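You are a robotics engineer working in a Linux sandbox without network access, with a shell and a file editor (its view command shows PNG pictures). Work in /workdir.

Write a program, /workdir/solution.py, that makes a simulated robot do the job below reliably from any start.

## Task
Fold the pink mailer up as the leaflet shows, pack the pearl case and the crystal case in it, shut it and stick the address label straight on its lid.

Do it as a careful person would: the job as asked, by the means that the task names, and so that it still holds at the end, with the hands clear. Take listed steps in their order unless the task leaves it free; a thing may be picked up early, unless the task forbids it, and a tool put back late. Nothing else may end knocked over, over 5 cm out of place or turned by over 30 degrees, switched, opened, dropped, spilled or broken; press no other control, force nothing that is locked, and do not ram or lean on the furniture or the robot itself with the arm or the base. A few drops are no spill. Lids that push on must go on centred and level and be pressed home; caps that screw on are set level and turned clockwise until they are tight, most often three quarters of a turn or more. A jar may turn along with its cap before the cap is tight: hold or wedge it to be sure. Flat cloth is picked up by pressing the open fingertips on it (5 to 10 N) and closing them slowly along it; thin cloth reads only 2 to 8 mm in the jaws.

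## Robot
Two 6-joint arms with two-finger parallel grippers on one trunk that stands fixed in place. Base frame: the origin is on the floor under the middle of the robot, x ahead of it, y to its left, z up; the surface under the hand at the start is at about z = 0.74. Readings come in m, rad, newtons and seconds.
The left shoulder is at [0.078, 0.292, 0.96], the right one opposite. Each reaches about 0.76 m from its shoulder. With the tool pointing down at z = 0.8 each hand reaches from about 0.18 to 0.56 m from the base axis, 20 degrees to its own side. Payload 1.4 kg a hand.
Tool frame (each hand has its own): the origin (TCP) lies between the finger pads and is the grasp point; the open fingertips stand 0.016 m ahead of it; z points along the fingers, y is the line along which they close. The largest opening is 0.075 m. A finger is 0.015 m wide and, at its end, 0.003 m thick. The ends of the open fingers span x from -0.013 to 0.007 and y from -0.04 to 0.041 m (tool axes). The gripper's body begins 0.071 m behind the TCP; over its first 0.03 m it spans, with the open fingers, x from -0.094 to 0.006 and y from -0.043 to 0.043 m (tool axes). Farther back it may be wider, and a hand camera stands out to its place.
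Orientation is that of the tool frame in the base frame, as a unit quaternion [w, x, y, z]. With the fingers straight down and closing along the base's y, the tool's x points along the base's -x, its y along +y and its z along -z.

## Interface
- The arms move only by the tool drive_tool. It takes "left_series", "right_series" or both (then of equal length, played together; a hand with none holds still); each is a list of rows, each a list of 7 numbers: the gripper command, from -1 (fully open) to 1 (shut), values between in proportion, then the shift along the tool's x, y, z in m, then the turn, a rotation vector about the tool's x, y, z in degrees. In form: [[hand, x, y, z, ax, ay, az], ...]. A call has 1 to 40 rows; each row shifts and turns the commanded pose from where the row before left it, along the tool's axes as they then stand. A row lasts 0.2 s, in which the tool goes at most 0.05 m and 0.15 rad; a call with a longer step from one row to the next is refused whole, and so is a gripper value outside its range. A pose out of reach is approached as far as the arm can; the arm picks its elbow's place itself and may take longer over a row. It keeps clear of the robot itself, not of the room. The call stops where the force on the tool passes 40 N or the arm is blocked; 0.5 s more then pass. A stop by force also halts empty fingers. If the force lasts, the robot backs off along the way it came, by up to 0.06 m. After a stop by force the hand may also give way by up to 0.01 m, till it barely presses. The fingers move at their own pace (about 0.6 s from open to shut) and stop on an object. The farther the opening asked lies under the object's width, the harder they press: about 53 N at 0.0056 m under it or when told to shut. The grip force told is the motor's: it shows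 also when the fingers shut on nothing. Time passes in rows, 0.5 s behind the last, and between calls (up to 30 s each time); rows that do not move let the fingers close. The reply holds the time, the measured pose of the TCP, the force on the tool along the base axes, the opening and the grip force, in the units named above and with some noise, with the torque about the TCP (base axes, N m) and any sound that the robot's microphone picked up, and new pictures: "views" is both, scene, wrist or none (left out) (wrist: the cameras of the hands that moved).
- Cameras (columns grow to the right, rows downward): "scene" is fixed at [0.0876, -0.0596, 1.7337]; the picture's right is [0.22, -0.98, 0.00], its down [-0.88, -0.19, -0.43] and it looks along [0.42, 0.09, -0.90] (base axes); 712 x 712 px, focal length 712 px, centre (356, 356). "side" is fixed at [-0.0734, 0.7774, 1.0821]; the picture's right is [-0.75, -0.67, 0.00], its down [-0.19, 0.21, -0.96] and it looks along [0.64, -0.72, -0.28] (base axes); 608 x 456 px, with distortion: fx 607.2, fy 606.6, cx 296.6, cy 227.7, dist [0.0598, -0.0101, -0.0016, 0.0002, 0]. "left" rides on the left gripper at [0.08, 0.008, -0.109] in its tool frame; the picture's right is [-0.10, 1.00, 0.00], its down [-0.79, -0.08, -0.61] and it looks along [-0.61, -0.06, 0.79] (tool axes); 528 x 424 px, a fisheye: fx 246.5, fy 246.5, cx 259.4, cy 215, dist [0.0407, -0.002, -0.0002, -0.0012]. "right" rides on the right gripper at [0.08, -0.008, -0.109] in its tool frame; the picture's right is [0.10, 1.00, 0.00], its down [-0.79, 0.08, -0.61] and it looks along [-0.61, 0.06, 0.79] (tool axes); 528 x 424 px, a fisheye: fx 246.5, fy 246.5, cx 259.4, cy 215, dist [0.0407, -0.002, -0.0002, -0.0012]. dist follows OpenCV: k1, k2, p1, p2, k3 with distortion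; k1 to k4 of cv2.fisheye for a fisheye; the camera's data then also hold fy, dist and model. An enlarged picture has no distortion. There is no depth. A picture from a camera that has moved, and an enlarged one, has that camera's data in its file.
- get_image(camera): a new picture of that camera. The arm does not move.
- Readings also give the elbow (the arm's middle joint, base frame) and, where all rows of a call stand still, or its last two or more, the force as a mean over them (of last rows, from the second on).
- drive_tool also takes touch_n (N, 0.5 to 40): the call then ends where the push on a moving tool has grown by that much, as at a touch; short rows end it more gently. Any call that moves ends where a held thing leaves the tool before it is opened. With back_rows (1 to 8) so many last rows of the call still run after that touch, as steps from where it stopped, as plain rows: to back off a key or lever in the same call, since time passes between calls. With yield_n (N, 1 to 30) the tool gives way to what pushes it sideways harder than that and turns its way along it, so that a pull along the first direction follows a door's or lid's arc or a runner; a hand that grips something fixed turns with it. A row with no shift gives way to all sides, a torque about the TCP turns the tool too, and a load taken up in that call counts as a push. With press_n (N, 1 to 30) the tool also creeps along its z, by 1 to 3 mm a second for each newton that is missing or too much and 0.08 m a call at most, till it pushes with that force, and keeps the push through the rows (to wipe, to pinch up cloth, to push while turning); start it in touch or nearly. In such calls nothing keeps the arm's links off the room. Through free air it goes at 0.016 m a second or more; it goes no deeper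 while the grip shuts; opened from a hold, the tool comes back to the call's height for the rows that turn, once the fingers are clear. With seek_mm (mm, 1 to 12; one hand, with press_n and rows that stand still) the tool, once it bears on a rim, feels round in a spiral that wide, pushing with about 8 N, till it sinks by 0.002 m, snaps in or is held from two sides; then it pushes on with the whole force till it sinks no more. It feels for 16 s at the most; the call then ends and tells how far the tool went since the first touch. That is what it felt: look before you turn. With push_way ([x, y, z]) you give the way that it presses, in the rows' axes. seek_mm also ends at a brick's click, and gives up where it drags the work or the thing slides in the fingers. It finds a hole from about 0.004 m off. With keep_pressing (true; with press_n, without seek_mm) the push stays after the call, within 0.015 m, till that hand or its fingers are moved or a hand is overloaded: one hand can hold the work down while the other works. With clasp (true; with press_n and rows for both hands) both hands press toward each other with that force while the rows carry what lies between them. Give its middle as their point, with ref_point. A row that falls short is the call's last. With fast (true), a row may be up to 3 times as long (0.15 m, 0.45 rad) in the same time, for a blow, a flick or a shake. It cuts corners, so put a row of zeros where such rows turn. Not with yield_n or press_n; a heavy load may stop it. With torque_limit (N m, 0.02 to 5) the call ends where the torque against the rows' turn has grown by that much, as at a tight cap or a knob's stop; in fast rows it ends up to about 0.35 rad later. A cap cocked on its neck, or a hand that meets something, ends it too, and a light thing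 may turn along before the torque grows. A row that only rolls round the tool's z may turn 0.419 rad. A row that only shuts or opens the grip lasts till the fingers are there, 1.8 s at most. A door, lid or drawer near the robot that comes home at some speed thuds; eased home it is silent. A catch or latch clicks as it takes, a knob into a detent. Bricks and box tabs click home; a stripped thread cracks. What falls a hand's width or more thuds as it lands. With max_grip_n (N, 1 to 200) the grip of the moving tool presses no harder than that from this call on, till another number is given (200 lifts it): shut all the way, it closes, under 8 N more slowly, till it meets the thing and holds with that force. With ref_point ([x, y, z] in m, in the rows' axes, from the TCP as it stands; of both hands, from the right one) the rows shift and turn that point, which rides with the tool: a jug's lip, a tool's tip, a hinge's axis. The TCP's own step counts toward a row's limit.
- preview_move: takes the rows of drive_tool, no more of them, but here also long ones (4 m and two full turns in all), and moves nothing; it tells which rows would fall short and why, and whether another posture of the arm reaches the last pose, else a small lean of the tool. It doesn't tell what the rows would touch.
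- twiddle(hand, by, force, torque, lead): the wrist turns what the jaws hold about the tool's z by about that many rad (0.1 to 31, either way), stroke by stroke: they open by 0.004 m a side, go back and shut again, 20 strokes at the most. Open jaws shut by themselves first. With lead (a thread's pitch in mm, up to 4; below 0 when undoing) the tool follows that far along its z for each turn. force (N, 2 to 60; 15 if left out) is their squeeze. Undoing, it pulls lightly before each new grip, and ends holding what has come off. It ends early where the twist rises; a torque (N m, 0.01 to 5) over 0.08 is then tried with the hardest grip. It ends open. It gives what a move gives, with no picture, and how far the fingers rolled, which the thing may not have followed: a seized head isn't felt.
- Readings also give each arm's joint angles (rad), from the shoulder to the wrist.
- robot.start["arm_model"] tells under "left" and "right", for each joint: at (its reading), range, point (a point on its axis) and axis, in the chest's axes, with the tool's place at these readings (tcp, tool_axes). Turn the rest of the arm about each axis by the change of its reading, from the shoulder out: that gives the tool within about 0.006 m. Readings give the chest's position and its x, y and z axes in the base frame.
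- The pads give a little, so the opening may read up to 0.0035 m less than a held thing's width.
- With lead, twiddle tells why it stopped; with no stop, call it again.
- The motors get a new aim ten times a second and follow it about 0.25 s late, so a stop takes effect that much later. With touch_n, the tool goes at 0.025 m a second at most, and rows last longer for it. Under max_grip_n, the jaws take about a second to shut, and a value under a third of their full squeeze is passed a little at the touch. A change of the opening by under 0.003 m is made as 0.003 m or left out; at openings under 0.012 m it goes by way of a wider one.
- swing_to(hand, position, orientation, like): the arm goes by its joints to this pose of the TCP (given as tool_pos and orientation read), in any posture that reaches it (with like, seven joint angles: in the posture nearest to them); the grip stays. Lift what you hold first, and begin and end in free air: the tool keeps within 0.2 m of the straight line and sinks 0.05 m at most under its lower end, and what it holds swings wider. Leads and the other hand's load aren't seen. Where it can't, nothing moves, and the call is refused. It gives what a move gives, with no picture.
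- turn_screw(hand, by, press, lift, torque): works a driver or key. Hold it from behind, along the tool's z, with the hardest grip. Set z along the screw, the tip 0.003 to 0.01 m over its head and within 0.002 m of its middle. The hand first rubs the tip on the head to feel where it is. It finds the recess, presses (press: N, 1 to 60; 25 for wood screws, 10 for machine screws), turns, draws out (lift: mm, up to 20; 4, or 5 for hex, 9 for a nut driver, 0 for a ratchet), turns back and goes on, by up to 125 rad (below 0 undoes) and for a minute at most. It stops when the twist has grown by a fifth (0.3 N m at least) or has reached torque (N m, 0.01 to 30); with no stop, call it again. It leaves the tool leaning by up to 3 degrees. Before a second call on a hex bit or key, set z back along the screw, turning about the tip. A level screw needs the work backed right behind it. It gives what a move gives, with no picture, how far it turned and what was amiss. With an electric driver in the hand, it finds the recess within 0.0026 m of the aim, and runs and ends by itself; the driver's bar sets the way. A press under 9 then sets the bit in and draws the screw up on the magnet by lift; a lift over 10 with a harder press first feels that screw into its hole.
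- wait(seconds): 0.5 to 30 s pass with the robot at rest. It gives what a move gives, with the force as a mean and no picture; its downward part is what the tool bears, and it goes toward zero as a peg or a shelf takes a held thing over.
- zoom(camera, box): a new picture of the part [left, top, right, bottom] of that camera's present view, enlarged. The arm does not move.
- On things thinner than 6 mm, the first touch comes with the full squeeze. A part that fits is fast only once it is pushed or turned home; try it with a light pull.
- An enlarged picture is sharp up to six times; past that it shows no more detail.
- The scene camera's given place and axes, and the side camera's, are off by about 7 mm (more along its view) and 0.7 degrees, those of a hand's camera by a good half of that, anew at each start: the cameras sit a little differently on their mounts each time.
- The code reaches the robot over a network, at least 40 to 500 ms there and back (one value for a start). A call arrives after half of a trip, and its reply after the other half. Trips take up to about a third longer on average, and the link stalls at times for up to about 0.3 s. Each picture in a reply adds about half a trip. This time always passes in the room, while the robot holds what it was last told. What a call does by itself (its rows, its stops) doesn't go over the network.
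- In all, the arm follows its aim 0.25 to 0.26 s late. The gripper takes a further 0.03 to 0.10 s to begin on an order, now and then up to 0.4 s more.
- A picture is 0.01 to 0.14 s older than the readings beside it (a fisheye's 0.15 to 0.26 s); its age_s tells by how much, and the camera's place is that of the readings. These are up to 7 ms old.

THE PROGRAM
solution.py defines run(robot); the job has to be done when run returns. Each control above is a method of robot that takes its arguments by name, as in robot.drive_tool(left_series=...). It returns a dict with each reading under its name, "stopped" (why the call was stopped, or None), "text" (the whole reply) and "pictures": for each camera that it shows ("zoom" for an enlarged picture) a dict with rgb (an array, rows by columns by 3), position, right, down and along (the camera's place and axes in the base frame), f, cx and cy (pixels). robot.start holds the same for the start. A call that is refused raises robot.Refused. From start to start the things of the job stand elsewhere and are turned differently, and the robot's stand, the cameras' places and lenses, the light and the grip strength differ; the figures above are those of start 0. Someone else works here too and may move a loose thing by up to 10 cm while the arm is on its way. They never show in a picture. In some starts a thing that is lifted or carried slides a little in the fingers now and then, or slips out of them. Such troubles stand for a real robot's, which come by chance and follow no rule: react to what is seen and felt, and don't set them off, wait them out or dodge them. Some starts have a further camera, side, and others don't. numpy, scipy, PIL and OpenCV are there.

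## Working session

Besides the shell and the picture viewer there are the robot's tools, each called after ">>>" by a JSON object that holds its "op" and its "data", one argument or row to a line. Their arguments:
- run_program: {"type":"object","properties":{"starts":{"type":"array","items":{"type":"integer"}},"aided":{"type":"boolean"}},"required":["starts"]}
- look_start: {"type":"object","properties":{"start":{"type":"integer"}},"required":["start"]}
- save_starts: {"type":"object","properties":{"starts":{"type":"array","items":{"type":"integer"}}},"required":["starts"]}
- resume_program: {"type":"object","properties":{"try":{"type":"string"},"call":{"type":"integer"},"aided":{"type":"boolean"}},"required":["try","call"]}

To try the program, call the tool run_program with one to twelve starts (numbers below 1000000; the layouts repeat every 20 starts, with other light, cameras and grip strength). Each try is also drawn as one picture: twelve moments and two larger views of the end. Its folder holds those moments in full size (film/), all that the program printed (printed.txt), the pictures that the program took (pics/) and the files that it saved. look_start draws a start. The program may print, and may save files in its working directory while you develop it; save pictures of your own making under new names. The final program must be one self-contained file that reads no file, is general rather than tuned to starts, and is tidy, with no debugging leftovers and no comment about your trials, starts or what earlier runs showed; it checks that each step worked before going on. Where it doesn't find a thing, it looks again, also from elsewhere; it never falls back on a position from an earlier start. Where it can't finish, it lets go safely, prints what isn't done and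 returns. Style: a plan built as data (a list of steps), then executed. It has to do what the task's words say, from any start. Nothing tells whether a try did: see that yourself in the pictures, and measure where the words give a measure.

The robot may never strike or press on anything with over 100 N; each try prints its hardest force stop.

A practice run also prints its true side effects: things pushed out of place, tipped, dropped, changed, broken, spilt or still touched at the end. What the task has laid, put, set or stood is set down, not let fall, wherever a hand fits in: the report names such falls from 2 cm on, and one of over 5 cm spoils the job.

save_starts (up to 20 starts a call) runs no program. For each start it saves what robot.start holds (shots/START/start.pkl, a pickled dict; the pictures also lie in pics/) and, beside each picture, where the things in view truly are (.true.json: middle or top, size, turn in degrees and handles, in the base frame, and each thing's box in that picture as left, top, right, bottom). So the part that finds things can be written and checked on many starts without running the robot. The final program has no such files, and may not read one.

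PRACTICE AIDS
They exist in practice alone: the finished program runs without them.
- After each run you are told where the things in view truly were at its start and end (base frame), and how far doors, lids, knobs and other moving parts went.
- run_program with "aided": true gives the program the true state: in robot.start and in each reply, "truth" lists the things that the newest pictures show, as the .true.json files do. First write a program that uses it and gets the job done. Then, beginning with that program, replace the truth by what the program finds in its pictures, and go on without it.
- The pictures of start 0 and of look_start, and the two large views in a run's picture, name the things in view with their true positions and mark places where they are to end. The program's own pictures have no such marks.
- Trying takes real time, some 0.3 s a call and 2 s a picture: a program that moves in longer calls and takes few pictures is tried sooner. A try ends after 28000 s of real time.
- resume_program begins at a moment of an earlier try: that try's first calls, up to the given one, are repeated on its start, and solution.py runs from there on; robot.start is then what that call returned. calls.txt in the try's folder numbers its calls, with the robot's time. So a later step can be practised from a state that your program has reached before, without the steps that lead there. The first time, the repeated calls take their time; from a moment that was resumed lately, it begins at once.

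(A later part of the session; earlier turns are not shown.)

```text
truly, at the end (base frame, m): pink mailer middle [0.35, 0.002, 0.741], turned -89.0 degrees; pink mailer inside top [0.354, 0.002, 0.742], turned -89.0 degrees; address label middle [0.355, -0.015, 0.795], turned -89.0 degrees; label feeder middle [0.435, -0.34, 0.777], turned -105.0 degrees; pink mailer left wall top middle [0.348, 0.091, 0.796], turned to 85.1 degrees (shut 90.0, open 0.0); pink mailer right wall top middle [0.352, -0.088, 0.796], turned to 83.4 degrees (shut 90.0, open 0.0); pink mailer left outer wall middle [0.348, 0.094, 0.769], turned to 89.5 degrees (shut 90.0, open 0.0); pink mailer left front ear middle [0.318, 0.09, 0.767], turned to 89.4 degrees (shut 90.0, open 0.0); pink mailer left lid wing middle [0.348, 0.084, 0.774], turned to 89.3 degrees (shut 90.0, open 0.0); pink mailer left inner wall middle [0.348, 0.088, 0.77], turned to 94.1 degrees (shut 90.0, open 0.0); pink mailer right outer wall middle [0.352, -0.091, 0.769], turned to 89.5 degrees (shut 90.0, open 0.0); pink mailer right lid wing middle [0.352, -0.081, 0.774], turned to 89.4 degrees (shut 90.0, open 0.0); pink mailer right inner wall middle [0.352, -0.084, 0.77], turned to 95.8 degrees (shut 90.0, open 0.0); pink mailer lid middle [0.35, 0.002, 0.794], turned to 91.4 degrees (shut 90.0, open 0.0); pink mailer front wall middle [0.297, 0.001, 0.768], turned to 89.4 degrees (shut 90.0, open 0.0); pink mailer tuck flap middle [0.3, 0.001, 0.767], turned to 88.1 degrees (shut 90.0, open 0.0)
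truly, parts that move: pink mailer left inner wall turns from 90 (shut) to 0 (open) degrees: 0 at the start, 0 to 136 on the way, 94.1 at the end; pink mailer left wall top turns from 90 (shut) to 0 (open) degrees: 0 at the start, -4.3 to 86.4 on the way, 85.1 at the end; pink mailer left outer wall turns from 90 (shut) to 0 (open) degrees: -0 at the start, -0.2 to 90.5 on the way, 89.5 at the end; pink mailer left front ear turns from 90 (shut) to 0 (open) degrees: -0 at the start, -17.9 to 155.5 on the way, 89.4 at the end; pink mailer right back ear turns from 90 (shut) to 0 (open) degrees: 0 at the start, 0 to 155.5 on the way, 89.5 at the end; pink mailer left back ear turns from 90 (shut) to 0 (open) degrees: 0 at the start, 0 to 155.1 on the way, 90 at the end; pink mailer right outer wall turns from 90 (shut) to 0 (open) degrees: -0 at the start, -0.1 to 90.5 on the way, 89.5 at the end; pink mailer right wall top turns from 90 (shut) to 0 (open) degrees: 0 at the start, -1.4 to 85.4 on the way, 83.4 at the end

start 86: the program ran to its end; ended at 950 s after 448 calls; force stops 0; side effects: none; picture: runs/122_start86/film.png
truly, at the start (base frame, m): pink mailer middle [0.317, -0.095, 0.741], turned -2.0 degrees; pearl case middle [0.557, 0.241, 0.748], turned -165.0 degrees; pink mailer inside top [0.317, -0.091, 0.742], turned -2.0 degrees; crystal case middle [0.273, 0.255, 0.748], turned -124.0 degrees; address label middle [0.536, -0.3, 0.815], turned -114.0 degrees; pink mailer tuck flap middle [0.324, 0.137, 0.741], turned to -0.0 degrees (shut 90.0, open 0.0); pink mailer lid middle [0.322, 0.062, 0.741], turned to -0.0 degrees (shut 90.0, open 0.0); pink mailer front wall middle [0.315, -0.174, 0.741], turned to 0.0 degrees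 (shut 90.0, open 0.0); pink mailer left lid wing middle [0.219, 0.066, 0.741], turned to 0.0 degrees (shut 90.0, open 0.0); pink mailer left front ear middle [0.203, -0.17, 0.741], turned to -0.0 degrees (shut 90.0, open 0.0); pink mailer right lid wing middle [0.424, 0.061, 0.741], turned to 0.0 degrees (shut 90.0, open 0.0); pink mailer left outer wall middle [0.198, -0.092, 0.741], turned to -0.0 degrees (shut 90.0, open 0.0); pink mailer back wall middle [0.319, -0.016, 0.741], turned to -0.0 degrees (shut 90.0, open 0.0); pink mailer right front ear middle [0.427, -0.176, 0.741], turned to -0.0 degrees (shut 90.0, open 0.0); pink mailer right outer wall middle [0.437, -0.099, 0.741], turned to -0.0 degrees (shut 90.0, open 0.0); pink mailer left wall top middle [0.168, -0.091, 0.741], turned to -0.0 degrees (shut 90.0, open 0.0)
truly, at the end (base frame, m): pink mailer middle [0.328, 0.009, 0.741], turned -90.0 degrees; pearl case middle [0.557, 0.241, 0.748], turned -165.0 degrees; pink mailer inside top [0.332, 0.009, 0.743], turned -90.0 degrees; crystal case middle [0.301, 0.351, 0.748], turned -120.0 degrees; address label middle [0.536, -0.3, 0.815], turned -114.0 degrees; pink mailer right inner wall middle [0.327, -0.169, 0.751], turned to 21.6 degrees (shut 90.0, open 0.0); pink mailer right wall top middle [0.327, -0.141, 0.741], turned to 0.5 degrees (shut 90.0, open 0.0); pink mailer left inner wall middle [0.328, 0.186, 0.751], turned to 20.9 degrees (shut 90.0, open 0.0); pink mailer right back ear middle [0.405, -0.079, 0.764], turned to 93.3 degrees (shut 90.0, open 0.0); pink mailer right outer wall middle [0.327, -0.111, 0.741], turned to 0.1 degrees (shut 90.0, open 0.0); label feeder middle [0.576, -0.317, 0.777], turned -114.0 degrees; pink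 mailer left wall top middle [0.328, 0.158, 0.741], turned to 0.4 degrees (shut 90.0, open 0.0); pink mailer right lid wing middle [0.486, -0.094, 0.741], turned to 0.1 degrees (shut 90.0, open 0.0); pink mailer left outer wall middle [0.328, 0.128, 0.741], turned to 0.1 degrees (shut 90.0, open 0.0); pink mailer left front ear middle [0.251, 0.121, 0.746], turned to 0.3 degrees (shut 90.0, open 0.0); pink mailer right front ear middle [0.25, -0.103, 0.746], turned to 0.2 degrees (shut 90.0, open 0.0)
truly, parts that move: pink mailer tuck flap turns from 90 (shut) to 0 (open) degrees: -0 at the start, -0 to 0.1 on the way, 0.1 at the end; pink mailer lid turns from 90 (shut) to 0 (open) degrees: -0 at the start, -0 to 0.1 on the way, 0 at the end; pink mailer front wall turns from 90 (shut) to 0 (open) degrees: 0 at the start, 0 to 38.8 on the way, 11.5 at the end; pink mailer left lid wing turns from 90 (shut) to 0 (open) degrees: 0 at the start, 0 to 1 on the way, 0.7 at the end; pink mailer left front ear turns from 90 (shut) to 0 (open) degrees: -0 at the start, -0 to 0.5 on the way, 0.3 at the end; pink mailer right lid wing turns from 90 (shut) to 0 (open) degrees: 0 at the start, 0 to 1 on the way, 0.1 at the end; pink mailer left outer wall turns from 90 (shut) to 0 (open) degrees: -0 at the start, -0.2 to 0.4 on the way, 0.1 at the end; pink mailer back wall turns from 90 (shut) to 0 (open) degrees: -0 at the start, -0.1 to 0.1 on the way, 0 at the end

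start 87: the program ran to its end; ended at 1619 s after 801 calls; force stops 0; side effects: none; picture: runs/122_start87/film.png
truly, at the start (base frame, m): pink mailer middle [0.25, -0.116, 0.741], turned -114.0 degrees; pearl case middle [0.266, 0.149, 0.748], turned -55.0 degrees; pink mailer inside top [0.253, -0.117, 0.742], turned -114.0 degrees; crystal case middle [0.412, 0.093, 0.748], turned -143.0 degrees; address label middle [0.459, -0.461, 0.815], turned -64.0 degrees; pink mailer right back ear middle [0.275, -0.25, 0.741], turned to 0.0 degrees (shut 90.0, open 0.0); pink mailer left wall top middle [0.311, 0.021, 0.741], turned to 0.0 degrees (shut 90.0, open 0.0); pink mailer left outer wall middle [0.299, -0.007, 0.741], turned to -0.0 degrees (shut 90.0, open 0.0); pink mailer left front ear middle [0.224, 0.018, 0.741], turned to -0.0 degrees (shut 90.0, open 0.0); pink mailer left inner wall middle [0.323, 0.048, 0.741], turned to 0.0 degrees (shut 90.0, open 0.0); pink mailer right lid wing middle [0.353, -0.274, 0.741], turned to 0.0 degrees (shut 90.0, open 0.0); pink mailer right outer wall middle [0.201, -0.225, 0.741], turned to -0.0 degrees (shut 90.0, open 0.0); pink mailer right wall top middle [0.189, -0.252, 0.741], turned to 0.0 degrees (shut 90.0, open 0.0); pink mailer right inner wall middle [0.177, -0.279, 0.741], turned to 0.0 degrees (shut 90.0, open 0.0); pink mailer left back ear middle [0.367, -0.045, 0.741], turned to 0.0 degrees (shut 90.0, open 0.0); pink mailer back wall middle [0.323, -0.148, 0.741], turned to -0.0 degrees (shut 90.0, open 0.0)
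truly, at the end (base frame, m): pink mailer middle [0.356, 0.001, 0.741], turned -87.0 degrees; pearl case middle [0.357, 0.032, 0.75], turned -176.0 degrees; pink mailer inside top [0.36, 0.001, 0.742], turned -87.0 degrees; crystal case middle [0.365, -0.029, 0.75], turned -176.0 degrees; address label middle [0.357, -0.023, 0.795], turned -88.0 degrees; pink mailer left wall top middle [0.352, 0.09, 0.796], turned to 82.7 degrees (shut 90.0, open 0.0); pink mailer right wall top middle [0.36, -0.089, 0.796], turned to 83.6 degrees (shut 90.0, open 0.0); pink mailer left outer wall middle [0.351, 0.093, 0.769], turned to 89.5 degrees (shut 90.0, open 0.0); pink mailer left front ear middle [0.322, 0.088, 0.767], turned to 89.5 degrees (shut 90.0, open 0.0); pink mailer left lid wing middle [0.352, 0.083, 0.774], turned to 88.9 degrees (shut 90.0, open 0.0); pink mailer right outer wall middle [0.36, -0.092, 0.769], turned to 89.5 degrees (shut 90.0, open 0.0); pink mailer left inner wall middle [0.352, 0.087, 0.77], turned to 96.4 degrees (shut 90.0, open 0.0); pink mailer right back ear middle [0.389, -0.087, 0.766], turned to 89.5 degrees (shut 90.0, open 0.0); pink mailer right inner wall middle [0.36, -0.085, 0.77], turned to 95.6 degrees (shut 90.0, open 0.0); pink mailer right lid wing middle [0.359, -0.081, 0.774], turned to 90.5 degrees (shut 90.0, open 0.0); pink mailer left back ear middle [0.38, 0.091, 0.766], turned to 89.5 degrees (shut 90.0, open 0.0)
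truly, parts that move: pink mailer right back ear turns from 90 (shut) to 0 (open) degrees: 0 at the start, 0 to 156 on the way, 89.5 at the end; pink mailer left wall top turns from 90 (shut) to 0 (open) degrees: 0 at the start, -3.2 to 83.8 on the way, 82.7 at the end; pink mailer left outer wall turns from 90 (shut) to 0 (open) degrees: -0 at the start, -0.3 to 90.5 on the way, 89.5 at the end; pink mailer left front ear turns from 90 (shut) to 0 (open) degrees: -0 at the start, -27.7 to 161.5 on the way, 89.5 at the end; pink mailer left inner wall turns from 90 (shut) to 0 (open) degrees: 0 at the start, 0 to 134 on the way, 96.4 at the end; pink mailer right lid wing turns from 90 (shut) to 0 (open) degrees: 0 at the start, -1.1 to 153.2 on the way, 90.5 at the end; pink mailer right outer wall turns from 90 (shut) to 0 (open) degrees: -0 at the start, -0.2 to 90.5 on the way, 89.5 at the end; pink mailer right wall top turns from 90 (shut) to 0 (open) degrees: 0 at the start, 0 to 85.5 on the way, 83.6 at the end

start 88: the program ran to its end; ended at 1444 s after 665 calls; force stops 0; side effects: none; picture: runs/122_start88/film.png
truly, at the start (base frame, m): pink mailer middle [0.341, 0.09, 0.741], turned -108.0 degrees; pearl case middle [0.389, 0.361, 0.748], turned -78.0 degrees; pink mailer inside top [0.345, 0.089, 0.742], turned -108.0 degrees; crystal case middle [0.506, 0.306, 0.748], turned 82.0 degrees; address label middle [0.568, -0.261, 0.815], turned -61.0 degrees; pink mailer right wall top middle [0.295, -0.052, 0.741], turned to 0.0 degrees (shut 90.0, open 0.0); pink mailer right outer wall middle [0.304, -0.024, 0.741], turned to -0.0 degrees (shut 90.0, open 0.0); pink mailer right inner wall middle [0.286, -0.08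, 0.741], turned to 0.0 degrees (shut 90.0, open 0.0); pink mailer left inner wall middle [0.396, 0.26, 0.741], turned to 0.0 degrees (shut 90.0, open 0.0); pink mailer right front ear middle [0.232, 0.008, 0.741], turned to -0.0 degrees (shut 90.0, open 0.0); pink mailer left wall top middle [0.387, 0.232, 0.741], turned to 0.0 degrees (shut 90.0, open 0.0); pink mailer left front ear middle [0.301, 0.221, 0.741], turned to -0.0 degrees (shut 90.0, open 0.0); pink mailer left outer wall middle [0.378, 0.204, 0.741], turned to -0.0 degrees (shut 90.0, open 0.0); pink mailer right back ear middle [0.38, -0.04, 0.741], turned to 0.0 degrees (shut 90.0, open 0.0); pink mailer left back ear middle [0.45, 0.172, 0.741], turned to 0.0 degrees (shut 90.0, open 0.0); pink mailer front wall middle [0.266, 0.115, 0.741], turned to 0.0 degrees (shut 90.0, open 0.0)
truly, at the end (base frame, m): pink mailer middle [0.335, -0.001, 0.741], turned -88.0 degrees; pink mailer inside top [0.339, -0.001, 0.742], turned -88.0 degrees; address label middle [0.338, -0.022, 0.795], turned -88.0 degrees; pink mailer left wall top middle [0.331, 0.088, 0.796], turned to 90.2 degrees (shut 90.0, open 0.0); pink mailer right wall top middle [0.339, -0.091, 0.796], turned to 83.0 degrees (shut 90.0, open 0.0); pink mailer left outer wall middle [0.331, 0.091, 0.769], turned to 89.5 degrees (shut 90.0, open 0.0); pink mailer left lid wing middle [0.332, 0.081, 0.774], turned to 89.0 degrees (shut 90.0, open 0.0); pink mailer left inner wall middle [0.332, 0.085, 0.769], turned to 89.0 degrees (shut 90.0, open 0.0); pink mailer left front ear middle [0.302, 0.087, 0.767], turned to 89.5 degrees (shut 90.0, open 0.0); pink mailer left back ear middle [0.36, 0.089, 0.766], turned to 89.5 degrees (shut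 90.0, open 0.0); pink mailer right outer wall middle [0.339, -0.094, 0.769], turned to 89.5 degrees (shut 90.0, open 0.0); pink mailer right inner wall middle [0.339, -0.087, 0.77], turned to 96.2 degrees (shut 90.0, open 0.0); pink mailer right lid wing middle [0.339, -0.083, 0.774], turned to 90.7 degrees (shut 90.0, open 0.0); label feeder middle [0.606, -0.24, 0.777], turned -61.0 degrees; pink mailer lid middle [0.335, -0.001, 0.794], turned to 91.2 degrees (shut 90.0, open 0.0); pink mailer back wall middle [0.387, 0.001, 0.769], turned to 91.2 degrees (shut 90.0, open 0.0)
truly, parts that move: pink mailer right wall top turns from 90 (shut) to 0 (open) degrees: 0 at the start, 0 to 85.1 on the way, 83 at the end; pink mailer right outer wall turns from 90 (shut) to 0 (open) degrees: -0 at the start, -0.2 to 90.6 on the way, 89.5 at the end; pink mailer right inner wall turns from 90 (shut) to 0 (open) degrees: 0 at the start, 0 to 138 on the way, 96.2 at the end; pink mailer left inner wall turns from 90 (shut) to 0 (open) degrees: 0 at the start, 0 to 138.5 on the way, 89 at the end; pink mailer right front ear turns from 90 (shut) to 0 (open) degrees: -0 at the start, -28.3 to 160.6 on the way, 89.5 at the end; pink mailer left wall top turns from 90 (shut) to 0 (open) degrees: 0 at the start, 0 to 91.5 on the way, 90.2 at the end; pink mailer left front ear turns from 90 (shut) to 0 (open) degrees: -0 at the start, -28.3 to 161.1 on the way, 89.5 at the end; pink mailer left outer wall turns from 90 (shut) to 0 (open) degrees: -0 at the start, -0.2 to 90.5 on the way, 89.5 at the end

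start 89: the program ran to its end; ended at 1360 s after 706 calls; force stops 0; side effects: none; picture: runs/122_start89/film.png
truly, at the start (base frame, m): pink mailer middle [0.276, 0.035, 0.741], turned -88.0 degrees; pearl case middle [0.256, 0.308, 0.748], turned -136.0 degrees; pink mailer inside top [0.28, 0.035, 0.742], turned -88.0 degrees; crystal case middle [0.437, 0.226, 0.748], turned 108.0 degrees; address label middle [0.314, -0.338, 0.815], turned -90.0 degrees; pink mailer left inner wall middle [0.27, 0.214, 0.741], turned to 0.0 degrees (shut 90.0, open 0.0); pink mailer left wall top middle [0.271, 0.184, 0.741], turned to 0.0 degrees (shut 90.0, open 0.0); pink mailer left back ear middle [0.35, 0.149, 0.741], turned to 0.0 degrees (shut 90.0, open 0.0); pink mailer left outer wall middle [0.272, 0.154, 0.741], turned to -0.0 degrees (shut 90.0, open 0.0); pink mailer left lid wing middle [0.431, 0.142, 0.741], turned to 0.0 degrees (shut 90.0, open 0.0); pink mailer left front ear middle [0.194, 0.144, 0.741], turned to -0.0 degrees (shut 90.0, open 0.0); pink mailer right outer wall middle [0.281, -0.085, 0.741], turned to -0.0 degrees (shut 90.0, open 0.0); pink mailer right wall top middle [0.282, -0.115, 0.741], turned to 0.0 degrees (shut 90.0, open 0.0); pink mailer right front ear middle [0.202, -0.08, 0.741], turned to -0.0 degrees (shut 90.0, open 0.0); pink mailer right inner wall middle [0.283, -0.144, 0.741], turned to 0.0 degrees (shut 90.0, open 0.0); pink mailer right back ear middle [0.358, -0.074, 0.741], turned to 0.0 degrees (shut 90.0, open 0.0)
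truly, at the end (base frame, m): pink mailer middle [0.343, 0.002, 0.741], turned -88.0 degrees; pink mailer inside top [0.347, 0.003, 0.742], turned -88.0 degrees; address label middle [0.345, -0.019, 0.795], turned -88.0 degrees; label feeder middle [0.357, -0.338, 0.777], turned -91.0 degrees; pink mailer left wall top middle [0.339, 0.092, 0.796], turned to 85.0 degrees (shut 90.0, open 0.0); pink mailer right wall top middle [0.347, -0.087, 0.796], turned to 83.5 degrees (shut 90.0, open 0.0); pink mailer left outer wall middle [0.339, 0.095, 0.769], turned to 89.5 degrees (shut 90.0, open 0.0); pink mailer left lid wing middle [0.339, 0.085, 0.774], turned to 90.1 degrees (shut 90.0, open 0.0); pink mailer left front ear middle [0.309, 0.09, 0.767], turned to 89.5 degrees (shut 90.0, open 0.0); pink mailer left inner wall middle [0.339, 0.089, 0.77], turned to 94.2 degrees (shut 90.0, open 0.0); pink mailer left back ear middle [0.368, 0.093, 0.766], turned to 89.5 degrees (shut 90.0, open 0.0); pink mailer right outer wall middle [0.347, -0.09, 0.769], turned to 89.5 degrees (shut 90.0, open 0.0); pink mailer right back ear middle [0.376, -0.086, 0.766], turned to 89.5 degrees (shut 90.0, open 0.0); pink mailer right inner wall middle [0.346, -0.084, 0.77], turned to 95.7 degrees (shut 90.0, open 0.0); pink mailer right lid wing middle [0.346, -0.08, 0.774], turned to 90.4 degrees (shut 90.0, open 0.0); pink mailer lid middle [0.343, 0.002, 0.794], turned to 91.2 degrees (shut 90.0, open 0.0)
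truly, parts that move: pink mailer left inner wall turns from 90 (shut) to 0 (open) degrees: 0 at the start, 0 to 137.2 on the way, 94.2 at the end; pink mailer left wall top turns from 90 (shut) to 0 (open) degrees: 0 at the start, -3.5 to 86.4 on the way, 85 at the end; pink mailer left back ear turns from 90 (shut) to 0 (open) degrees: 0 at the start, 0 to 154.4 on the way, 89.5 at the end; pink mailer left outer wall turns from 90 (shut) to 0 (open) degrees: -0 at the start, -0.2 to 90.5 on the way, 89.5 at the end; pink mailer left lid wing turns from 90 (shut) to 0 (open) degrees: 0 at the start, 0 to 152.5 on the way, 90.1 at the end; pink mailer left front ear turns from 90 (shut) to 0 (open) degrees: -0 at the start, -13.8 to 160.9 on the way, 89.5 at the end; pink mailer right outer wall turns from 90 (shut) to 0 (open) degrees: -0 at the start, -0.2 to 90.6 on the way, 89.5 at the end; pink mailer right wall top turns from 90 (shut) to 0 (open) degrees: 0 at the start, -1.8 to 85.4 on the way, 83.5 at the end
```

```bash
cd /workdir/dev; ./sm 122_start8 | cut -c1-230; W=200 ./lg 122_start86 | tail -60
```

```text
122_start80 dddd #13 clickclick #14 clickclick #18 gR[493:-1.2,4.6,0.0 q0.79] #21 {pinch Pinch(hand='right', side=1, tilt=35, roll=0) 0.005} {note left on feeder 0.0} #22 {in label 20,3,2.6 e-1,0,0.0 q0.96} #23 {in label 20,3,2.6 
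122_start81 dddd #8 Sp T[221:pearl case is not in fingers] Sp Sc d L[292:d2,32,-1 q0.93] ![300:row 5 (left hand): force on tool passed its limit at 40 N (r] T[300:a hand was stopped: stopped in row 5 (left hand): force on t] #13 c
122_start82 #2 Sp d ddddd #5 d ![209:"left hand out of reach, approached as far as arm can: row 1] T[209:a pose lies out of left arm's reach] d #8 ![284:row 14 (left hand): force on tool passed its limit at 40 N (] T[284:a hand wa
122_start83 dd #3 d d L[130:d-93,-12,-25 q0.90] d d ddd #8 T[282:front 4] #13 clickclick #14 clickclick #20 T[651:lid 97] T[684:lid 97] L[688:d-0,-0,-0 q0.68] T[715:lid 96] T[748:lid 96] T[781:lid 96] L[814:d-0,0,0 q0.68] T[814:li
122_start84 #2 Sp ![86:row 5 (left hand): held thing left tool; commanded pose is n] T[86:a hand was stopped: stopped in row 5 (left hand): held thing] Sp d #3 Sc d d dd #13 ![442:left hand out of reach, approached as far as arm c
122_start85 ddddd #8 T[238:front 5] #11 Sp #13 clickclick #14 gL[462:-4.6,0.3,0.0 q0.74] clickclick #21 {pinch Pinch(hand='right', side=1, tilt=35, roll=0) 0.005} {note left on feeder 0.0} #22 {in label 17,6,-0.5 e-1,-1,0.0 q0.85}
122_start86 ddd #6 Sc d d #8 T[267:front 0] T[288:front 11] #9 T[308:front 11] T[328:front 11] T[348:front 11] T[368:front 11] T[388:front 11] T[408:front 11] T[428:front 11] T[448:front 11] {GIVEN UP} [448 calls]
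122_start87 d #4 Sp Sc d d ddd #9 d d Sp d #10 Sc #13 clickclick #14 clickclick #21 {pinch Pinch(hand='right', side=-1, tilt=35, roll=0) 0.005} d L[723:d35,8,-4 q0.72] d L[733:d-4,-4,2 q0.68] gR[735:4.7,-1.7,0.0 q0.85] {note left 
122_start88 ddd #6 d gR[184:1.0,-0.5,0.0 q0.54] d #8 T[242:front 8] #13 clickclick #14 clickclick #15 gL[437:5.2,0.6,0.0 q0.69] #21 {pinch Pinch(hand='right', side=1, tilt=35, roll=0) 0.005} d L[602:d36,9,-0 q0.65] gR[604:5.8,-0.7
122_start89 ddddd #13 clickclick #14 clickclick #15 Sc gL[451:-1.3,0.9,0.0 q0.50] #16 Sp #21 {pinch Pinch(hand='right', side=1, tilt=35, roll=20) 0.005} d L[646:d40,-1,2 q0.75] {note left on feeder 0.0} #22 gL[667:-4.8,-0.9,0.0 q0
[334]   gL -1.4,-1.0,0.0 q0.90
[336]   gR -1.8,0.1,0.0 q0.92
[337]     . r L -75,-90,84 e -10,-16,30 F -0.3,0.4,-0.3 g75 | R 58,0,-1 e 3,0,-3 F 1.5,1.1,17.9 g0  | box -1,0,1 -0 t0 
[338]     . l L -79,-97,35 e -13,-22,31 F 0.4,0.6,0.5 g75 | R 58,0,-1 e 3,0,-3 F 1.9,0.1,17.4 g0  | box -1,0,1 -0 t0 
[339]     . l L -82,9,35 e -16,-14,18 F -0.0,-0.4,0.4 g75 | R 58,0,-1 e 3,0,-3 F 1.8,0.4,16.2 g0  | box -1,0,1 -0 t0 
[341]     . l L -76,-37,121 e -10,-11,23 F 0.1,-0.1,-1.0 g75 | R 58,0,-1 e 3,0,-3 F 1.4,0.4,17.2 g0  | box -1,0,1 -0 t0 
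[342]     . r L -76,-37,121 e -10,-11,23 F 0.6,-0.1,-1.0 g75 | R 56,1,90 e 1,1,-0 F 0.4,0.6,-1.1 g0 apart 29 | box -1,0,1 -0 t0 
[348]   look 329,4,-90 d0,0,0 e0,-1,0.4 q0.94 f=11
[348]   TROUBLE the front stands at 11 degrees
[352]   look 329,4,-90 d-0,0,-0 e0,-1,0.4 q0.94 f=11
[354]   gL -1.3,-1.5,0.0 q0.90
[356]   gR -2.1,-0.2,0.0 q0.92
[357]     . r L -75,-89,85 e -11,-16,30 F 0.3,-0.1,0.7 g75 | R 60,1,-1 e 5,1,-3 F 2.5,0.8,18.4 g0  | box -1,-0,1 -0 t0 
[358]     . l L -81,-94,35 e -15,-20,31 F 0.1,0.3,-0.1 g75 | R 60,1,-1 e 5,1,-3 F 1.6,1.0,18.0 g0  | box -1,-0,1 -0 t0 
[359]     . l L -82,10,36 e -16,-14,19 F 0.2,-0.7,0.3 g75 | R 60,1,-1 e 5,1,-3 F 2.4,0.1,17.8 g0  | box -1,-0,1 -0 t0 
[361]     . l L -75,-36,122 e -9,-10,24 F -0.7,-0.7,-1.1 g75 | R 60,1,-1 e 5,1,-3 F 2.1,1.3,18.5 g0  | box -1,-0,1 -0 t0 
[362]     . r L -75,-36,122 e -9,-10,24 F 0.8,-0.4,-1.8 g75 | R 56,1,90 e 1,1,0 F -0.1,0.6,-0.6 g0 apart 29 | box -1,-0,1 -0 t0 
[368]   look 329,4,-90 d-0,1,-0 e-0,-1,0.3 q0.93 f=11
[368]   TROUBLE the front stands at 11 degrees
[372]   look 329,4,-90 d-0,0,-0 e-0,-1,0.3 q0.94 f=11
[374]   gL -1.6,-1.4,0.0 q0.90
[376]   gR -1.7,-0.0,0.0 q0.91
[377]     . r L -75,-88,83 e -11,-15,29 F 0.9,-0.5,0.7 g75 | R 60,1,-2 e 5,1,-3 F 1.8,0.5,18.4 g0  | box -1,0,1 -0 t0 
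[378]     . l L -79,-94,34 e -13,-19,30 F -0.6,-0.1,0.1 g75 | R 60,1,-2 e 5,1,-3 F 2.0,-0.2,17.5 g0  | box -1,0,1 -0 t0 
[379]     . l L -83,10,36 e -17,-14,19 F 0.7,0.4,-0.2 g75 | R 60,1,-2 e 5,1,-3 F 2.3,0.7,17.9 g0  | box -1,0,1 -0 t0 
[381]     . l L -76,-36,122 e -10,-11,24 F -0.1,0.8,-0.1 g75 | R 60,1,-2 e 5,1,-3 F 2.5,0.8,16.8 g0  | box -2,0,1 -0 t0 
[382]     . r L -76,-36,122 e -10,-11,24 F -1.0,-0.5,-0.9 g75 | R 56,1,92 e 1,1,2 F 0.1,-0.5,-0.8 g0 apart 29 | box -2,0,1 -0 t0 
[388]   look 329,4,-90 d-0,0,-0 e-0,-2,0.3 q0.94 f=11
[388]   TROUBLE the front stands at 11 degrees
[392]   look 329,4,-90 d-0,0,-0 e-0,-2,0.3 q0.94 f=11
[394]   gL -2.0,-0.9,0.0 q0.89
[396]   gR -1.7,-0.1,0.0 q0.92
[397]     . r L -75,-88,84 e -11,-15,30 F 0.1,-0.8,1.0 g75 | R 60,0,-1 e 5,0,-3 F 0.9,0.1,16.4 g0  | box -2,0,1 -0 t0 
[398]     . l L -82,-95,35 e -16,-20,30 F -0.4,-0.5,1.2 g75 | R 60,0,-1 e 5,0,-3 F 0.4,0.1,16.1 g0  | box -2,0,1 -0 t0 
[399]     . l L -82,11,37 e -16,-13,20 F -0.1,-1.4,0.5 g75 | R 59,0,-1 e 4,0,-3 F 0.2,-0.2,16.3 g0  | box -2,0,1 -0 t0 
[401]     . l L -77,-36,124 e -11,-11,25 F -1.5,-1.3,-0.6 g75 | R 59,0,-1 e 4,0,-3 F 1.6,0.4,16.4 g0  | box -2,0,1 -0 t0 
[402]     . r L -77,-36,124 e -11,-11,26 F -0.2,-0.1,-1.0 g75 | R 58,1,91 e 3,1,1 F -0.8,-0.5,-0.1 g0 apart 29 | box -2,0,1 -0 t0 
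[408]   look 329,4,-90 d0,0,-0 e-0,-2,0.3 q0.94 f=11
[408]   TROUBLE the front stands at 11 degrees
[412]   look 329,4,-90 d-0,0,-0 e-0,-2,0.3 q0.94 f=11
[414]   gL -1.4,-1.1,0.0 q0.89
[416]   gR -1.9,-0.3,0.0 q0.92
[417]     . r L -76,-89,85 e -11,-15,31 F -0.5,0.2,-0.3 g75 | R 61,1,-2 e 6,1,-3 F 2.7,0.9,20.1 g0  | box -2,0,1 -0 t0 
[418]     . l L -82,-94,36 e -16,-19,31 F 0.5,-1.0,0.1 g75 | R 61,1,-2 e 6,1,-3 F 3.4,1.1,20.9 g0  | box -2,0,1 -0 t0 
[419]     . l L -82,11,36 e -16,-13,19 F 0.1,0.5,0.4 g75 | R 60,1,-2 e 5,1,-3 F 2.9,0.5,19.4 g0  | box -2,0,1 -0 t0 
[421]     . l L -75,-34,124 e -9,-9,26 F -1.2,-0.7,-0.5 g75 | R 60,1,-2 e 5,1,-3 F 3.7,0.5,19.8 g0  | box -2,0,1 -0 t0 
[422]     . r L -75,-34,124 e -9,-9,26 F -1.2,0.0,-0.2 g75 | R 55,1,92 e 0,1,2 F 0.6,-1.1,-1.1 g0 apart 29 | box -3,-1,1 -0 t0 
[428]   look 328,6,-90 d-0,1,-0 e0,-1,0.1 q0.94 f=11
[428]   TROUBLE the front stands at 11 degrees
[432]   look 328,6,-90 d-0,-0,0 e0,-1,0.1 q0.95 f=11
[434]   gL -1.4,-1.3,0.0 q0.89
[436]   gR -1.2,0.4,0.0 q0.92
[437]     . r L -76,-88,85 e -12,-15,30 F -0.6,0.5,-0.1 g75 | R 61,2,-2 e 6,2,-3 F 5.8,1.4,20.9 g0  | box -1,-0,1 -0 t0 
[438]     . l L -82,-95,35 e -16,-20,31 F -0.8,-0.4,0.2 g75 | R 61,2,-2 e 6,2,-3 F 4.8,1.8,20.7 g0  | box -1,-0,1 -0 t0 
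[439]     . l L -83,11,37 e -17,-13,19 F 0.2,-0.7,0.2 g75 | R 61,2,-2 e 6,2,-3 F 3.6,1.2,19.9 g0  | box -1,-0,1 -0 t0 
[441]     . l L -77,-36,123 e -11,-11,24 F 0.4,0.3,-0.6 g75 | R 60,2,-2 e 5,2,-3 F 3.4,1.2,20.6 g0  | box -1,-0,1 -0 t0 
[442]     . r L -77,-36,123 e -11,-11,24 F -0.4,0.2,0.3 g75 | R 58,0,91 e 3,0,1 F 0.1,0.5,-1.2 g0 apart 29 | box -3,-0,1 -0 t0 
[448]   look 328,7,-90 d-0,2,-0 e-0,-2,0.0 q0.93 f=11
[448]   TROUBLE the front stands at 11 degrees
[448] GIVEN UP
```

```bash
cd /workdir/dev; W=220 ./seg 122_start86 245 312; ./sm 122_start8 | cut -c1-900 | sed -n '2,5p'
```

```text
[250] look 332,2,-90 d-0,-0,0 e-0,-1,0.1 q0.95 rbe=92
[250] === step 8 lift the front wall cpu 54 mb 466
[252] gL -0.6,-0.7,0.0 q0.91
[256] . l L -70,-77,6 e -0,0,1 F 0.1,0.5,-0.5 g63  | box -1,0,1 -0 t0 
[257] . l L -72,-80,-2 e -2,-2,-3 F 3.0,-1.1,21.0 g63  | box -1,0,1 -0 t0 
[258] . l L -72,-79,-1 e -2,-3,-2 F 2.9,-1.8,21.9 g58  | box -1,-2,1 -0 t0 f=2
[259] . l L -71,-65,7 e -1,8,-10 F 0.4,1.8,14.0 g28  | box -1,-3,1 -0 t0 
[261] . l L -70,-70,6 e -0,7,-5 F 0.3,3.6,8.6 g31  | box -1,-3,1 -0 t0 
[262] . l L -70,-83,73 e 0,-1,1 F 0.2,0.4,-1.0 g67  | box -1,-3,1 -0 t0 
[267] look 329,2,-90 d-2,0,0 e0,-1,0.4 q0.94 f=0
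[267] TROUBLE the front stands at 0 degrees
[271] look 329,2,-90 d-0,0,-0 e0,-1,0.4 q0.93 f=0
[273] gL -0.4,-0.7,0.0 q0.91
[277] . l L -70,-77,6 e -0,0,0 F -0.3,0.4,0.5 g63  | box -1,-0,1 -0 t0 
[278] . l L -72,-79,-2 e -2,-2,-3 F 1.7,-0.5,24.0 g63  | box -1,-0,1 -0 t0 
[279] . l L -73,-79,-2 e -3,-3,-3 F 2.8,-2.0,23.5 g58  | box -1,-1,1 -0 t0 
[280] . l L -72,-71,14 e -2,2,-4 F 1.6,1.8,24.1 g54  | box -1,-0,1 -0 t0 f=39
[282] . l L -78,-95,29 e -8,-18,19 F 0.6,1.7,-0.9 g29  | box -2,-0,1 -0 t0 f=11
[283] . l L -75,-97,101 e -5,-15,29 F -0.4,0.8,0.1 g68  | box -2,-0,1 -0 t0 
[288] look 329,3,-90 d-1,1,-0 e-0,-1,0.3 q0.94 f=11
[288] TROUBLE the front stands at 11 degrees
[292] look 329,3,-90 d0,-0,0 e-0,-1,0.3 q0.93 f=11
[292] === step 9 raise the front wall cpu 58 mb 466
[294] gL -1.6,-1.1,0.0 q0.91
[296] gR -2.0,0.0,0.0 q0.91
[297] . r L -74,-89,84 e -10,-16,30 F -0.6,-0.8,-0.7 g75 | R 60,1,-1 e 5,1,-3 F 1.3,-1.9,18.5 g0  | box -1,0,1 -0 t0 
[298] . l L -80,-94,34 e -14,-19,30 F -0.7,-0.5,0.9 g75 | R 60,1,-1 e 5,1,-3 F 1.5,-1.5,18.3 g0  | box -1,0,1 -0 t0 
[299] . l L -81,9,35 e -15,-15,18 F 0.2,0.6,-0.9 g75 | R 59,1,-1 e 4,1,-3 F 0.9,-0.6,17.6 g0  | box -1,0,1 -0 t0 
[301] . l L -75,-39,123 e -9,-13,24 F 0.2,0.7,-0.4 g75 | R 59,1,-1 e 4,1,-3 F 1.4,-0.2,17.4 g0  | box -1,0,1 -0 t0 
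[302] . r L -75,-39,123 e -9,-13,24 F 0.6,0.5,-0.5 g75 | R 56,-0,89 e 1,-0,-1 F -0.3,0.4,-0.7 g0 apart 29 | box -1,0,1 -0 t0 
[308] look 329,3,-90 d0,0,0 e-0,-1,0.4 q0.93 f=11
[308] TROUBLE the front stands at 11 degrees
[312] look 329,3,-90 d-0,-0,-0 e-0,-1,0.4 q0.94 f=11
122_start81 dddd #8 Sp T[221:pearl case is not in fingers] Sp Sc d L[292:d2,32,-1 q0.93] ![300:row 5 (left hand): force on tool passed its limit at 40 N (r] T[300:a hand was stopped: stopped in row 5 (left hand): force on t] #13 clickclick #14 clickclick #15 gL[494:2.6,-3.0,0.0 q0.50] #21 {pinch Pinch(hand='right', side=1, tilt=35, roll=0) 0.005} {note left on feeder 0.0} #22 {in label 18,4,-0.3 e-0,-0,-0.4 q0.93} #23 {in label 18,4,-0.3 e-0,-0,-0.4 q0.94} d {in label 18,3,-0.3 e-1,0,0.2 q0.95} {END OK} [713 calls]
122_start82 #2 Sp d ddddd #5 d ![209:"left hand out of reach, approached as far as arm can: row 1] T[209:a pose lies out of left arm's reach] d #8 ![284:row 14 (left hand): force on tool passed its limit at 40 N (] T[284:a hand was stopped: stopped in row 14 (left hand): force on ] #13 clickclick #14 gR[456:5.2,1.7,0.0 q0.91] clickclick #16 {note way l -2 at 13/16 ends 33 34 b19} #17 {note way l -13 at 32/35 ends 12 30 b19} #18 {note way l -21 at 33/37 ends 10 35 b19} #21 {pinch Pinch(hand='right', side=-1, tilt=9, roll=0) 0.005} d gR[683:1.3,6.7,0.0 q0.86] {note left on feeder 0.0} #22 {in label 22,1,0.2 e-3,1,0.6 q0.91} #23 {in label 22,1,0.2 e-3,1,0.5 q0.90} d L[729:d-34,8,-3 q0.91] {in label 22,1,0.2 e-2,1,-0.1 q0.93} {END OK} [742 calls]
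122_start83 dd #3 d d L[130:d-93,-12,-25 q0.90] d d ddd #8 T[282:front 4] #13 clickclick #14 clickclick #20 T[651:lid 97] T[684:lid 97] L[688:d-0,-0,-0 q0.68] T[715:lid 96] T[748:lid 96] T[781:lid 96] L[814:d-0,0,0 q0.68] T[814:lid 96] #21 {pinch Pinch(hand='right', side=1, tilt=35, roll=0) 0.005} d L[863:d28,12,3 q0.66] {note left on feeder 0.41} #22 L[897:d-1,-0,-0 q0.66] {in label 19,4,0.6 e-1,-1,0.5 q0.94} #23 L[901:d-0,0,0 q0.66] {in label 19,4,0.6 e-1,-1,0.5 q0.94} T[901:no hand can slide mailer] L[905:d-0,-0,-0 q0.66] L[909:d-0,-0,0 q0.67] {in label 19,5,0.6 e-1,-1,0.5 q0.95} T[909:no hand can slide mailer] L[913:d0,0,-0 q0.66] L[917:d-0,0,-0 q0.67] {in label 19,5,0.6 e-1,-1,0.4 q0.95} d L[926:d-11,-5,2 q0.65] T[926:no hand can slide mailer] L[930:d0,-0,0 q0.66] L[934:d-0,0,-0 q0.66] {in label 19,4,0.7 e-1,-1,-0.0 q0.94} d L[956:d-0,0,0 q0.68] {in label 18,4,0.5 e-0,-0,0.3 q0.94} 
122_start84 #2 Sp ![86:row 5 (left hand): held thing left tool; commanded pose is n] T[86:a hand was stopped: stopped in row 5 (left hand): held thing] Sp d #3 Sc d d dd #13 ![442:left hand out of reach, approached as far as arm can: row 7 ] T[442:a pose lies out of left arm's reach] clickclick #14 clickclick #21 {pinch Pinch(hand='right', side=1, tilt=9, roll=-15) -0.01080279200344662} gR[724:5.6,-1.1,0.0 q0.72] {note left on feeder 0.0} #22 {in label 21,3,0.4 e-1,-2,0.4 q0.93} #23 {in label 21,3,0.4 e-1,-2,0.4 q0.93} d {in label 21,3,0.4 e-1,-1,-0.3 q0.95} {END OK} [785 calls]
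```

```bash
cd /workdir/runs/122_start86; ls; sed -n '279,284p' calls.txt | cut -c1-400; cat printed.txt | head; cd /workdir/dev;  W=220 ./seg 122_start83 640 700
```

```text
calls.txt
ck_01.pkl
ck_02.pkl
ck_03.pkl
ck_04.pkl
ck_05.pkl
ck_06.pkl
ck_07.pkl
ck_08.pkl
ck_09.pkl
film
film.png
log.txt
looks.pkl
pics
printed.txt
solution.py
279 554.4 s drive_tool
280 558.0 s drive_tool
281 564.3 s wait
282 565.9 s drive_tool
283 567.6 s drive_tool
284 573.4 s drive_tool
[640] . r L -96,-4,47 e -2,-4,-6 F -0.4,0.8,19.0 g13 | R 24,-56,70 e -1,3,1 F 1.8,0.3,0.7 g72  | box -0,0,1 -0 t0 l=75
[641] . r L -96,-4,47 e -2,-4,-6 F 1.0,2.3,19.5 g13 | R 24,-61,57 e -1,5,2 F 1.1,0.2,1.7 g75  | box -0,0,1 -0 t0 l=87 tk=92
[642] . r L -96,-4,47 e -2,-4,-6 F 0.3,0.4,19.7 g13 | R 23,-62,55 e -2,4,-0 F 0.2,0.3,2.9 g75  | box -0,0,1 -0 t0 l=89 tk=91
[643] . r L -96,-4,47 e -2,-4,-6 F 1.1,0.9,19.3 g13 | R 24,-64,52 e -1,2,-3 F 1.0,-0.3,2.4 g75  | box -0,0,1 -0 t0 l=91 tk=88
[644] . r L -96,-4,47 e -2,-4,-6 F 0.6,1.9,19.5 g13 | R 25,-64,125 e -0,2,-0 F 1.5,-0.4,-0.1 g75  | box -0,0,1 -0 t0 
[646] . l L -137,-1,116 e -3,-1,-1 F 0.1,-0.4,-0.5 g12  | box -0,0,1 -0 t0 
[651] look 352,-23,268 d-1,0,0 e-1,-0,0.2 q0.72 l=96/91 lt=90/83 li=88/96 rt=95/84 ri=90/96
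[651] TROUBLE the lid stands at 97 degrees
[655] look 352,-23,268 d0,-0,0 e-1,-0,0.3 q0.73 l=96/91 lt=90/83 li=88/96 rt=93/84 ri=89/96
[657] gL -0.5,-0.6,0.0 q0.74
[661] . l L -95,-0,58 e -1,-0,-1 F 0.1,0.3,-1.3 g12  | box -0,1,1 -0 t0 
[662] . l L -95,-3,46 e -2,-3,-7 F -0.1,2.6,20.0 g13  | box -0,1,1 -0 t0 
[664] gR -1.6,0.5,0.0 q0.70
[665] . r L -95,-3,46 e -2,-3,-7 F -1.3,1.6,20.8 g13 | R 24,45,141 e -1,1,3 F 0.5,-0.7,0.2 g75  | box -0,1,1 -0 t0 
[666] . r L -95,-3,47 e -2,-3,-7 F -0.5,2.1,20.7 g13 | R 25,-37,119 e -0,-1,1 F -0.7,-0.4,0.3 g75  | box -0,1,1 1 t0 
[667] . r L -95,-3,47 e -2,-3,-7 F -1.2,2.0,20.7 g13 | R 24,-29,109 e -1,-2,-1 F -1.4,0.9,-0.4 g57  | box -0,1,1 1 t0 
[668] . r L -95,-3,47 e -2,-3,-7 F -1.0,2.0,20.6 g13 | R 23,-9,98 e -2,6,2 F 0.2,1.0,0.0 g35  | box -0,1,1 1 t0 
[669] . r L -95,-3,47 e -2,-3,-7 F -1.2,1.0,21.0 g13 | R 23,-17,84 e -2,5,3 F -1.3,0.3,0.2 g35  | box -0,1,1 1 t0 
[670] . r L -95,-3,47 e -2,-3,-7 F -1.2,1.8,20.7 g13 | R 21,-20,79 e -4,6,5 F -0.4,-0.0,0.5 g35  | box -0,1,1 1 t0 
[671] . r L -95,-4,47 e -2,-4,-7 F -0.1,2.0,20.7 g13 | R 23,-22,68 e -2,6,5 F -0.3,0.4,-0.1 g35  | box -0,1,1 1 t0 
[672] . r L -95,-4,47 e -2,-4,-7 F -1.8,1.7,20.6 g13 | R 24,-36,69 e -1,-3,-1 F 0.3,-0.5,0.5 g35  | box -0,1,1 1 t0 
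[673] . r L -95,-4,47 e -2,-4,-7 F -0.9,2.6,20.9 g13 | R 25,-59,67 e -0,-0,-2 F 0.7,0.3,-0.5 g72  | box -0,1,1 1 t0 
[674] . r L -95,-4,47 e -2,-4,-7 F -0.4,1.5,20.9 g13 | R 25,-66,55 e -0,0,-0 F -0.1,0.9,-0.7 g75  | box -0,1,1 1 t0 
[675] . r L -95,-4,47 e -2,-4,-7 F -0.7,2.2,21.3 g13 | R 24,-67,54 e -1,-1,-2 F -0.3,-0.1,1.0 g75  | box -0,1,1 1 t0 
[676] . r L -95,-4,47 e -2,-4,-7 F -1.5,1.9,20.3 g13 | R 25,-67,53 e -0,-1,-3 F 0.3,-0.9,4.9 g75  | box -0,1,1 1 t0 
[677] . r L -95,-4,47 e -2,-4,-7 F -0.9,1.2,21.1 g13 | R 24,-65,124 e -1,1,-1 F -0.6,-0.0,0.4 g75  | box -0,1,1 1 t0 
[679] . l L -136,3,116 e -2,3,-1 F -0.1,0.5,-1.9 g12  | box -0,1,1 1 t0 
[684] look 352,-24,268 d-1,-0,0 e-1,-1,-0.6 q0.73 l=96/91 lt=90/83 li=88/96 rt=94/84 ri=89/96
[684] TROUBLE the lid stands at 97 degrees
[688] look 351,-24,268 d-0,-0,-0 e-2,-1,-0.6 q0.68 l=95/91 lt=90/83 li=88/96 rt=93/84 ri=89/96
[690] gL -1.2,-0.6,0.0 q0.68
[692] . l L -93,-1,58 e 0,-1,-0 F -0.3,0.3,0.3 g12  | box -1,2,1 1 t0 
[693] . l L -94,-5,46 e -1,-5,-8 F -3.8,3.5,23.0 g13  | box -1,2,1 1 t0 
[695] gR -1.7,0.9,0.0 q0.72
[696] . r L -94,-5,46 e -1,-5,-8 F -2.7,1.8,22.4 g13 | R 24,44,140 e -1,-1,2 F -0.4,-0.0,0.0 g75  | box -1,1,1 1 t0 
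[697] . r L -94,-5,46 e -0,-5,-8 F -2.7,1.9,23.0 g13 | R 25,-37,119 e -0,-2,1 F -1.0,-0.1,0.7 g75  | box 0,1,1 1 t0 
[698] . r L -94,-5,46 e -0,-5,-8 F -3.3,2.9,23.8 g13 | R 25,-28,109 e 0,-1,-2 F 0.7,0.9,-1.0 g57  | box 0,1,1 1 t0 
[699] . r L -94,-5,46 e -0,-5,-8 F -2.8,2.8,23.1 g13 | R 23,-6,98 e -2,8,2 F -1.0,0.7,-0.2 g35  | box 0,1,1 1 t0 
[700] . r L -94,-5,46 e -0,-5,-8 F -2.4,2.9,23.4 g13 | R 23,-17,84 e -2,6,3 F -0.2,0.5,-0.1 g35  | box 0,1,1 1 t0 
```

```bash
cd /workdir/dev; cat > /workdir/solution.py <<'E'
def run(robot):
    print(robot.start['text'][-700:])
    r=robot.wait(seconds=5)
    print('STOPPED',r['stopped']); print(r['text'][:900])
E
grep -n "def snapped" -A22 f_see.py; grep -h -A1 "step 21" ../runs/12[02]_*/log.txt | grep "at label" | awk '{print $NF}' | tr '\n' ' '; grep -h "left on feeder" ../runs/12[02]_*/log.txt | awk '{print $NF}' | tr '\n' ' '
```

```text
253:def snapped(angles, locked):
254-    """The angles with those of the locked side walls, and of what they hold, made exact."""
255-    for side in locked:
256-        angles = angles | {f'{side} {name}': 89.7 for name in ('outer', 'top', 'inner', 'front ear', 'back ear')}
257-        angles.update(back=90.0, lid=angles['lid'] + angles['back'] - 90)
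258-    return angles
259-
260-
261-def find_card(views, pose, angles, bent=(), doubt=0.01):
262-    """The mailer's pose and creases near those expected, and the share of its edges that the views bear out."""
263-    state = np.r_[pose, [angles[name] for name in CREASES]]
264-    changed = np.isin(CREASES, list(bent))
265-    doubtful = CARRIED[:, changed].any(1)
266-
267-    def settle(state, reaches, panels=None):
268-        loose = changed | (np.abs(state[3:]) > 4)
269-        spread, expected = np.r_[doubt, doubt, 500 * doubt, np.where(changed, 8, np.where(loose, 4, 0.7))], state * np.r_[1, 1, 1, loose]
270-        for reach in reaches:
271-            state = refine(views, card_edges(views, state, panels), card_motions(state), spread, state, expected, reach)
272-        return state
273-
274-    def start_from(pose):
275-        trial = np.r_[pose, state[3:]]
q0.89 q0.74 q0.84 q0.94 q0.70 q0.94 q0.90 q0.94 q0.86 q0.76 q0.80 q0.90 q0.92 q0.95 q0.84 0.0 0.41 0.0 0.0 0.0 0.0 0.0 0.0 0.0 0.41 0.0 0.0 0.0 0.0 0.0 
```

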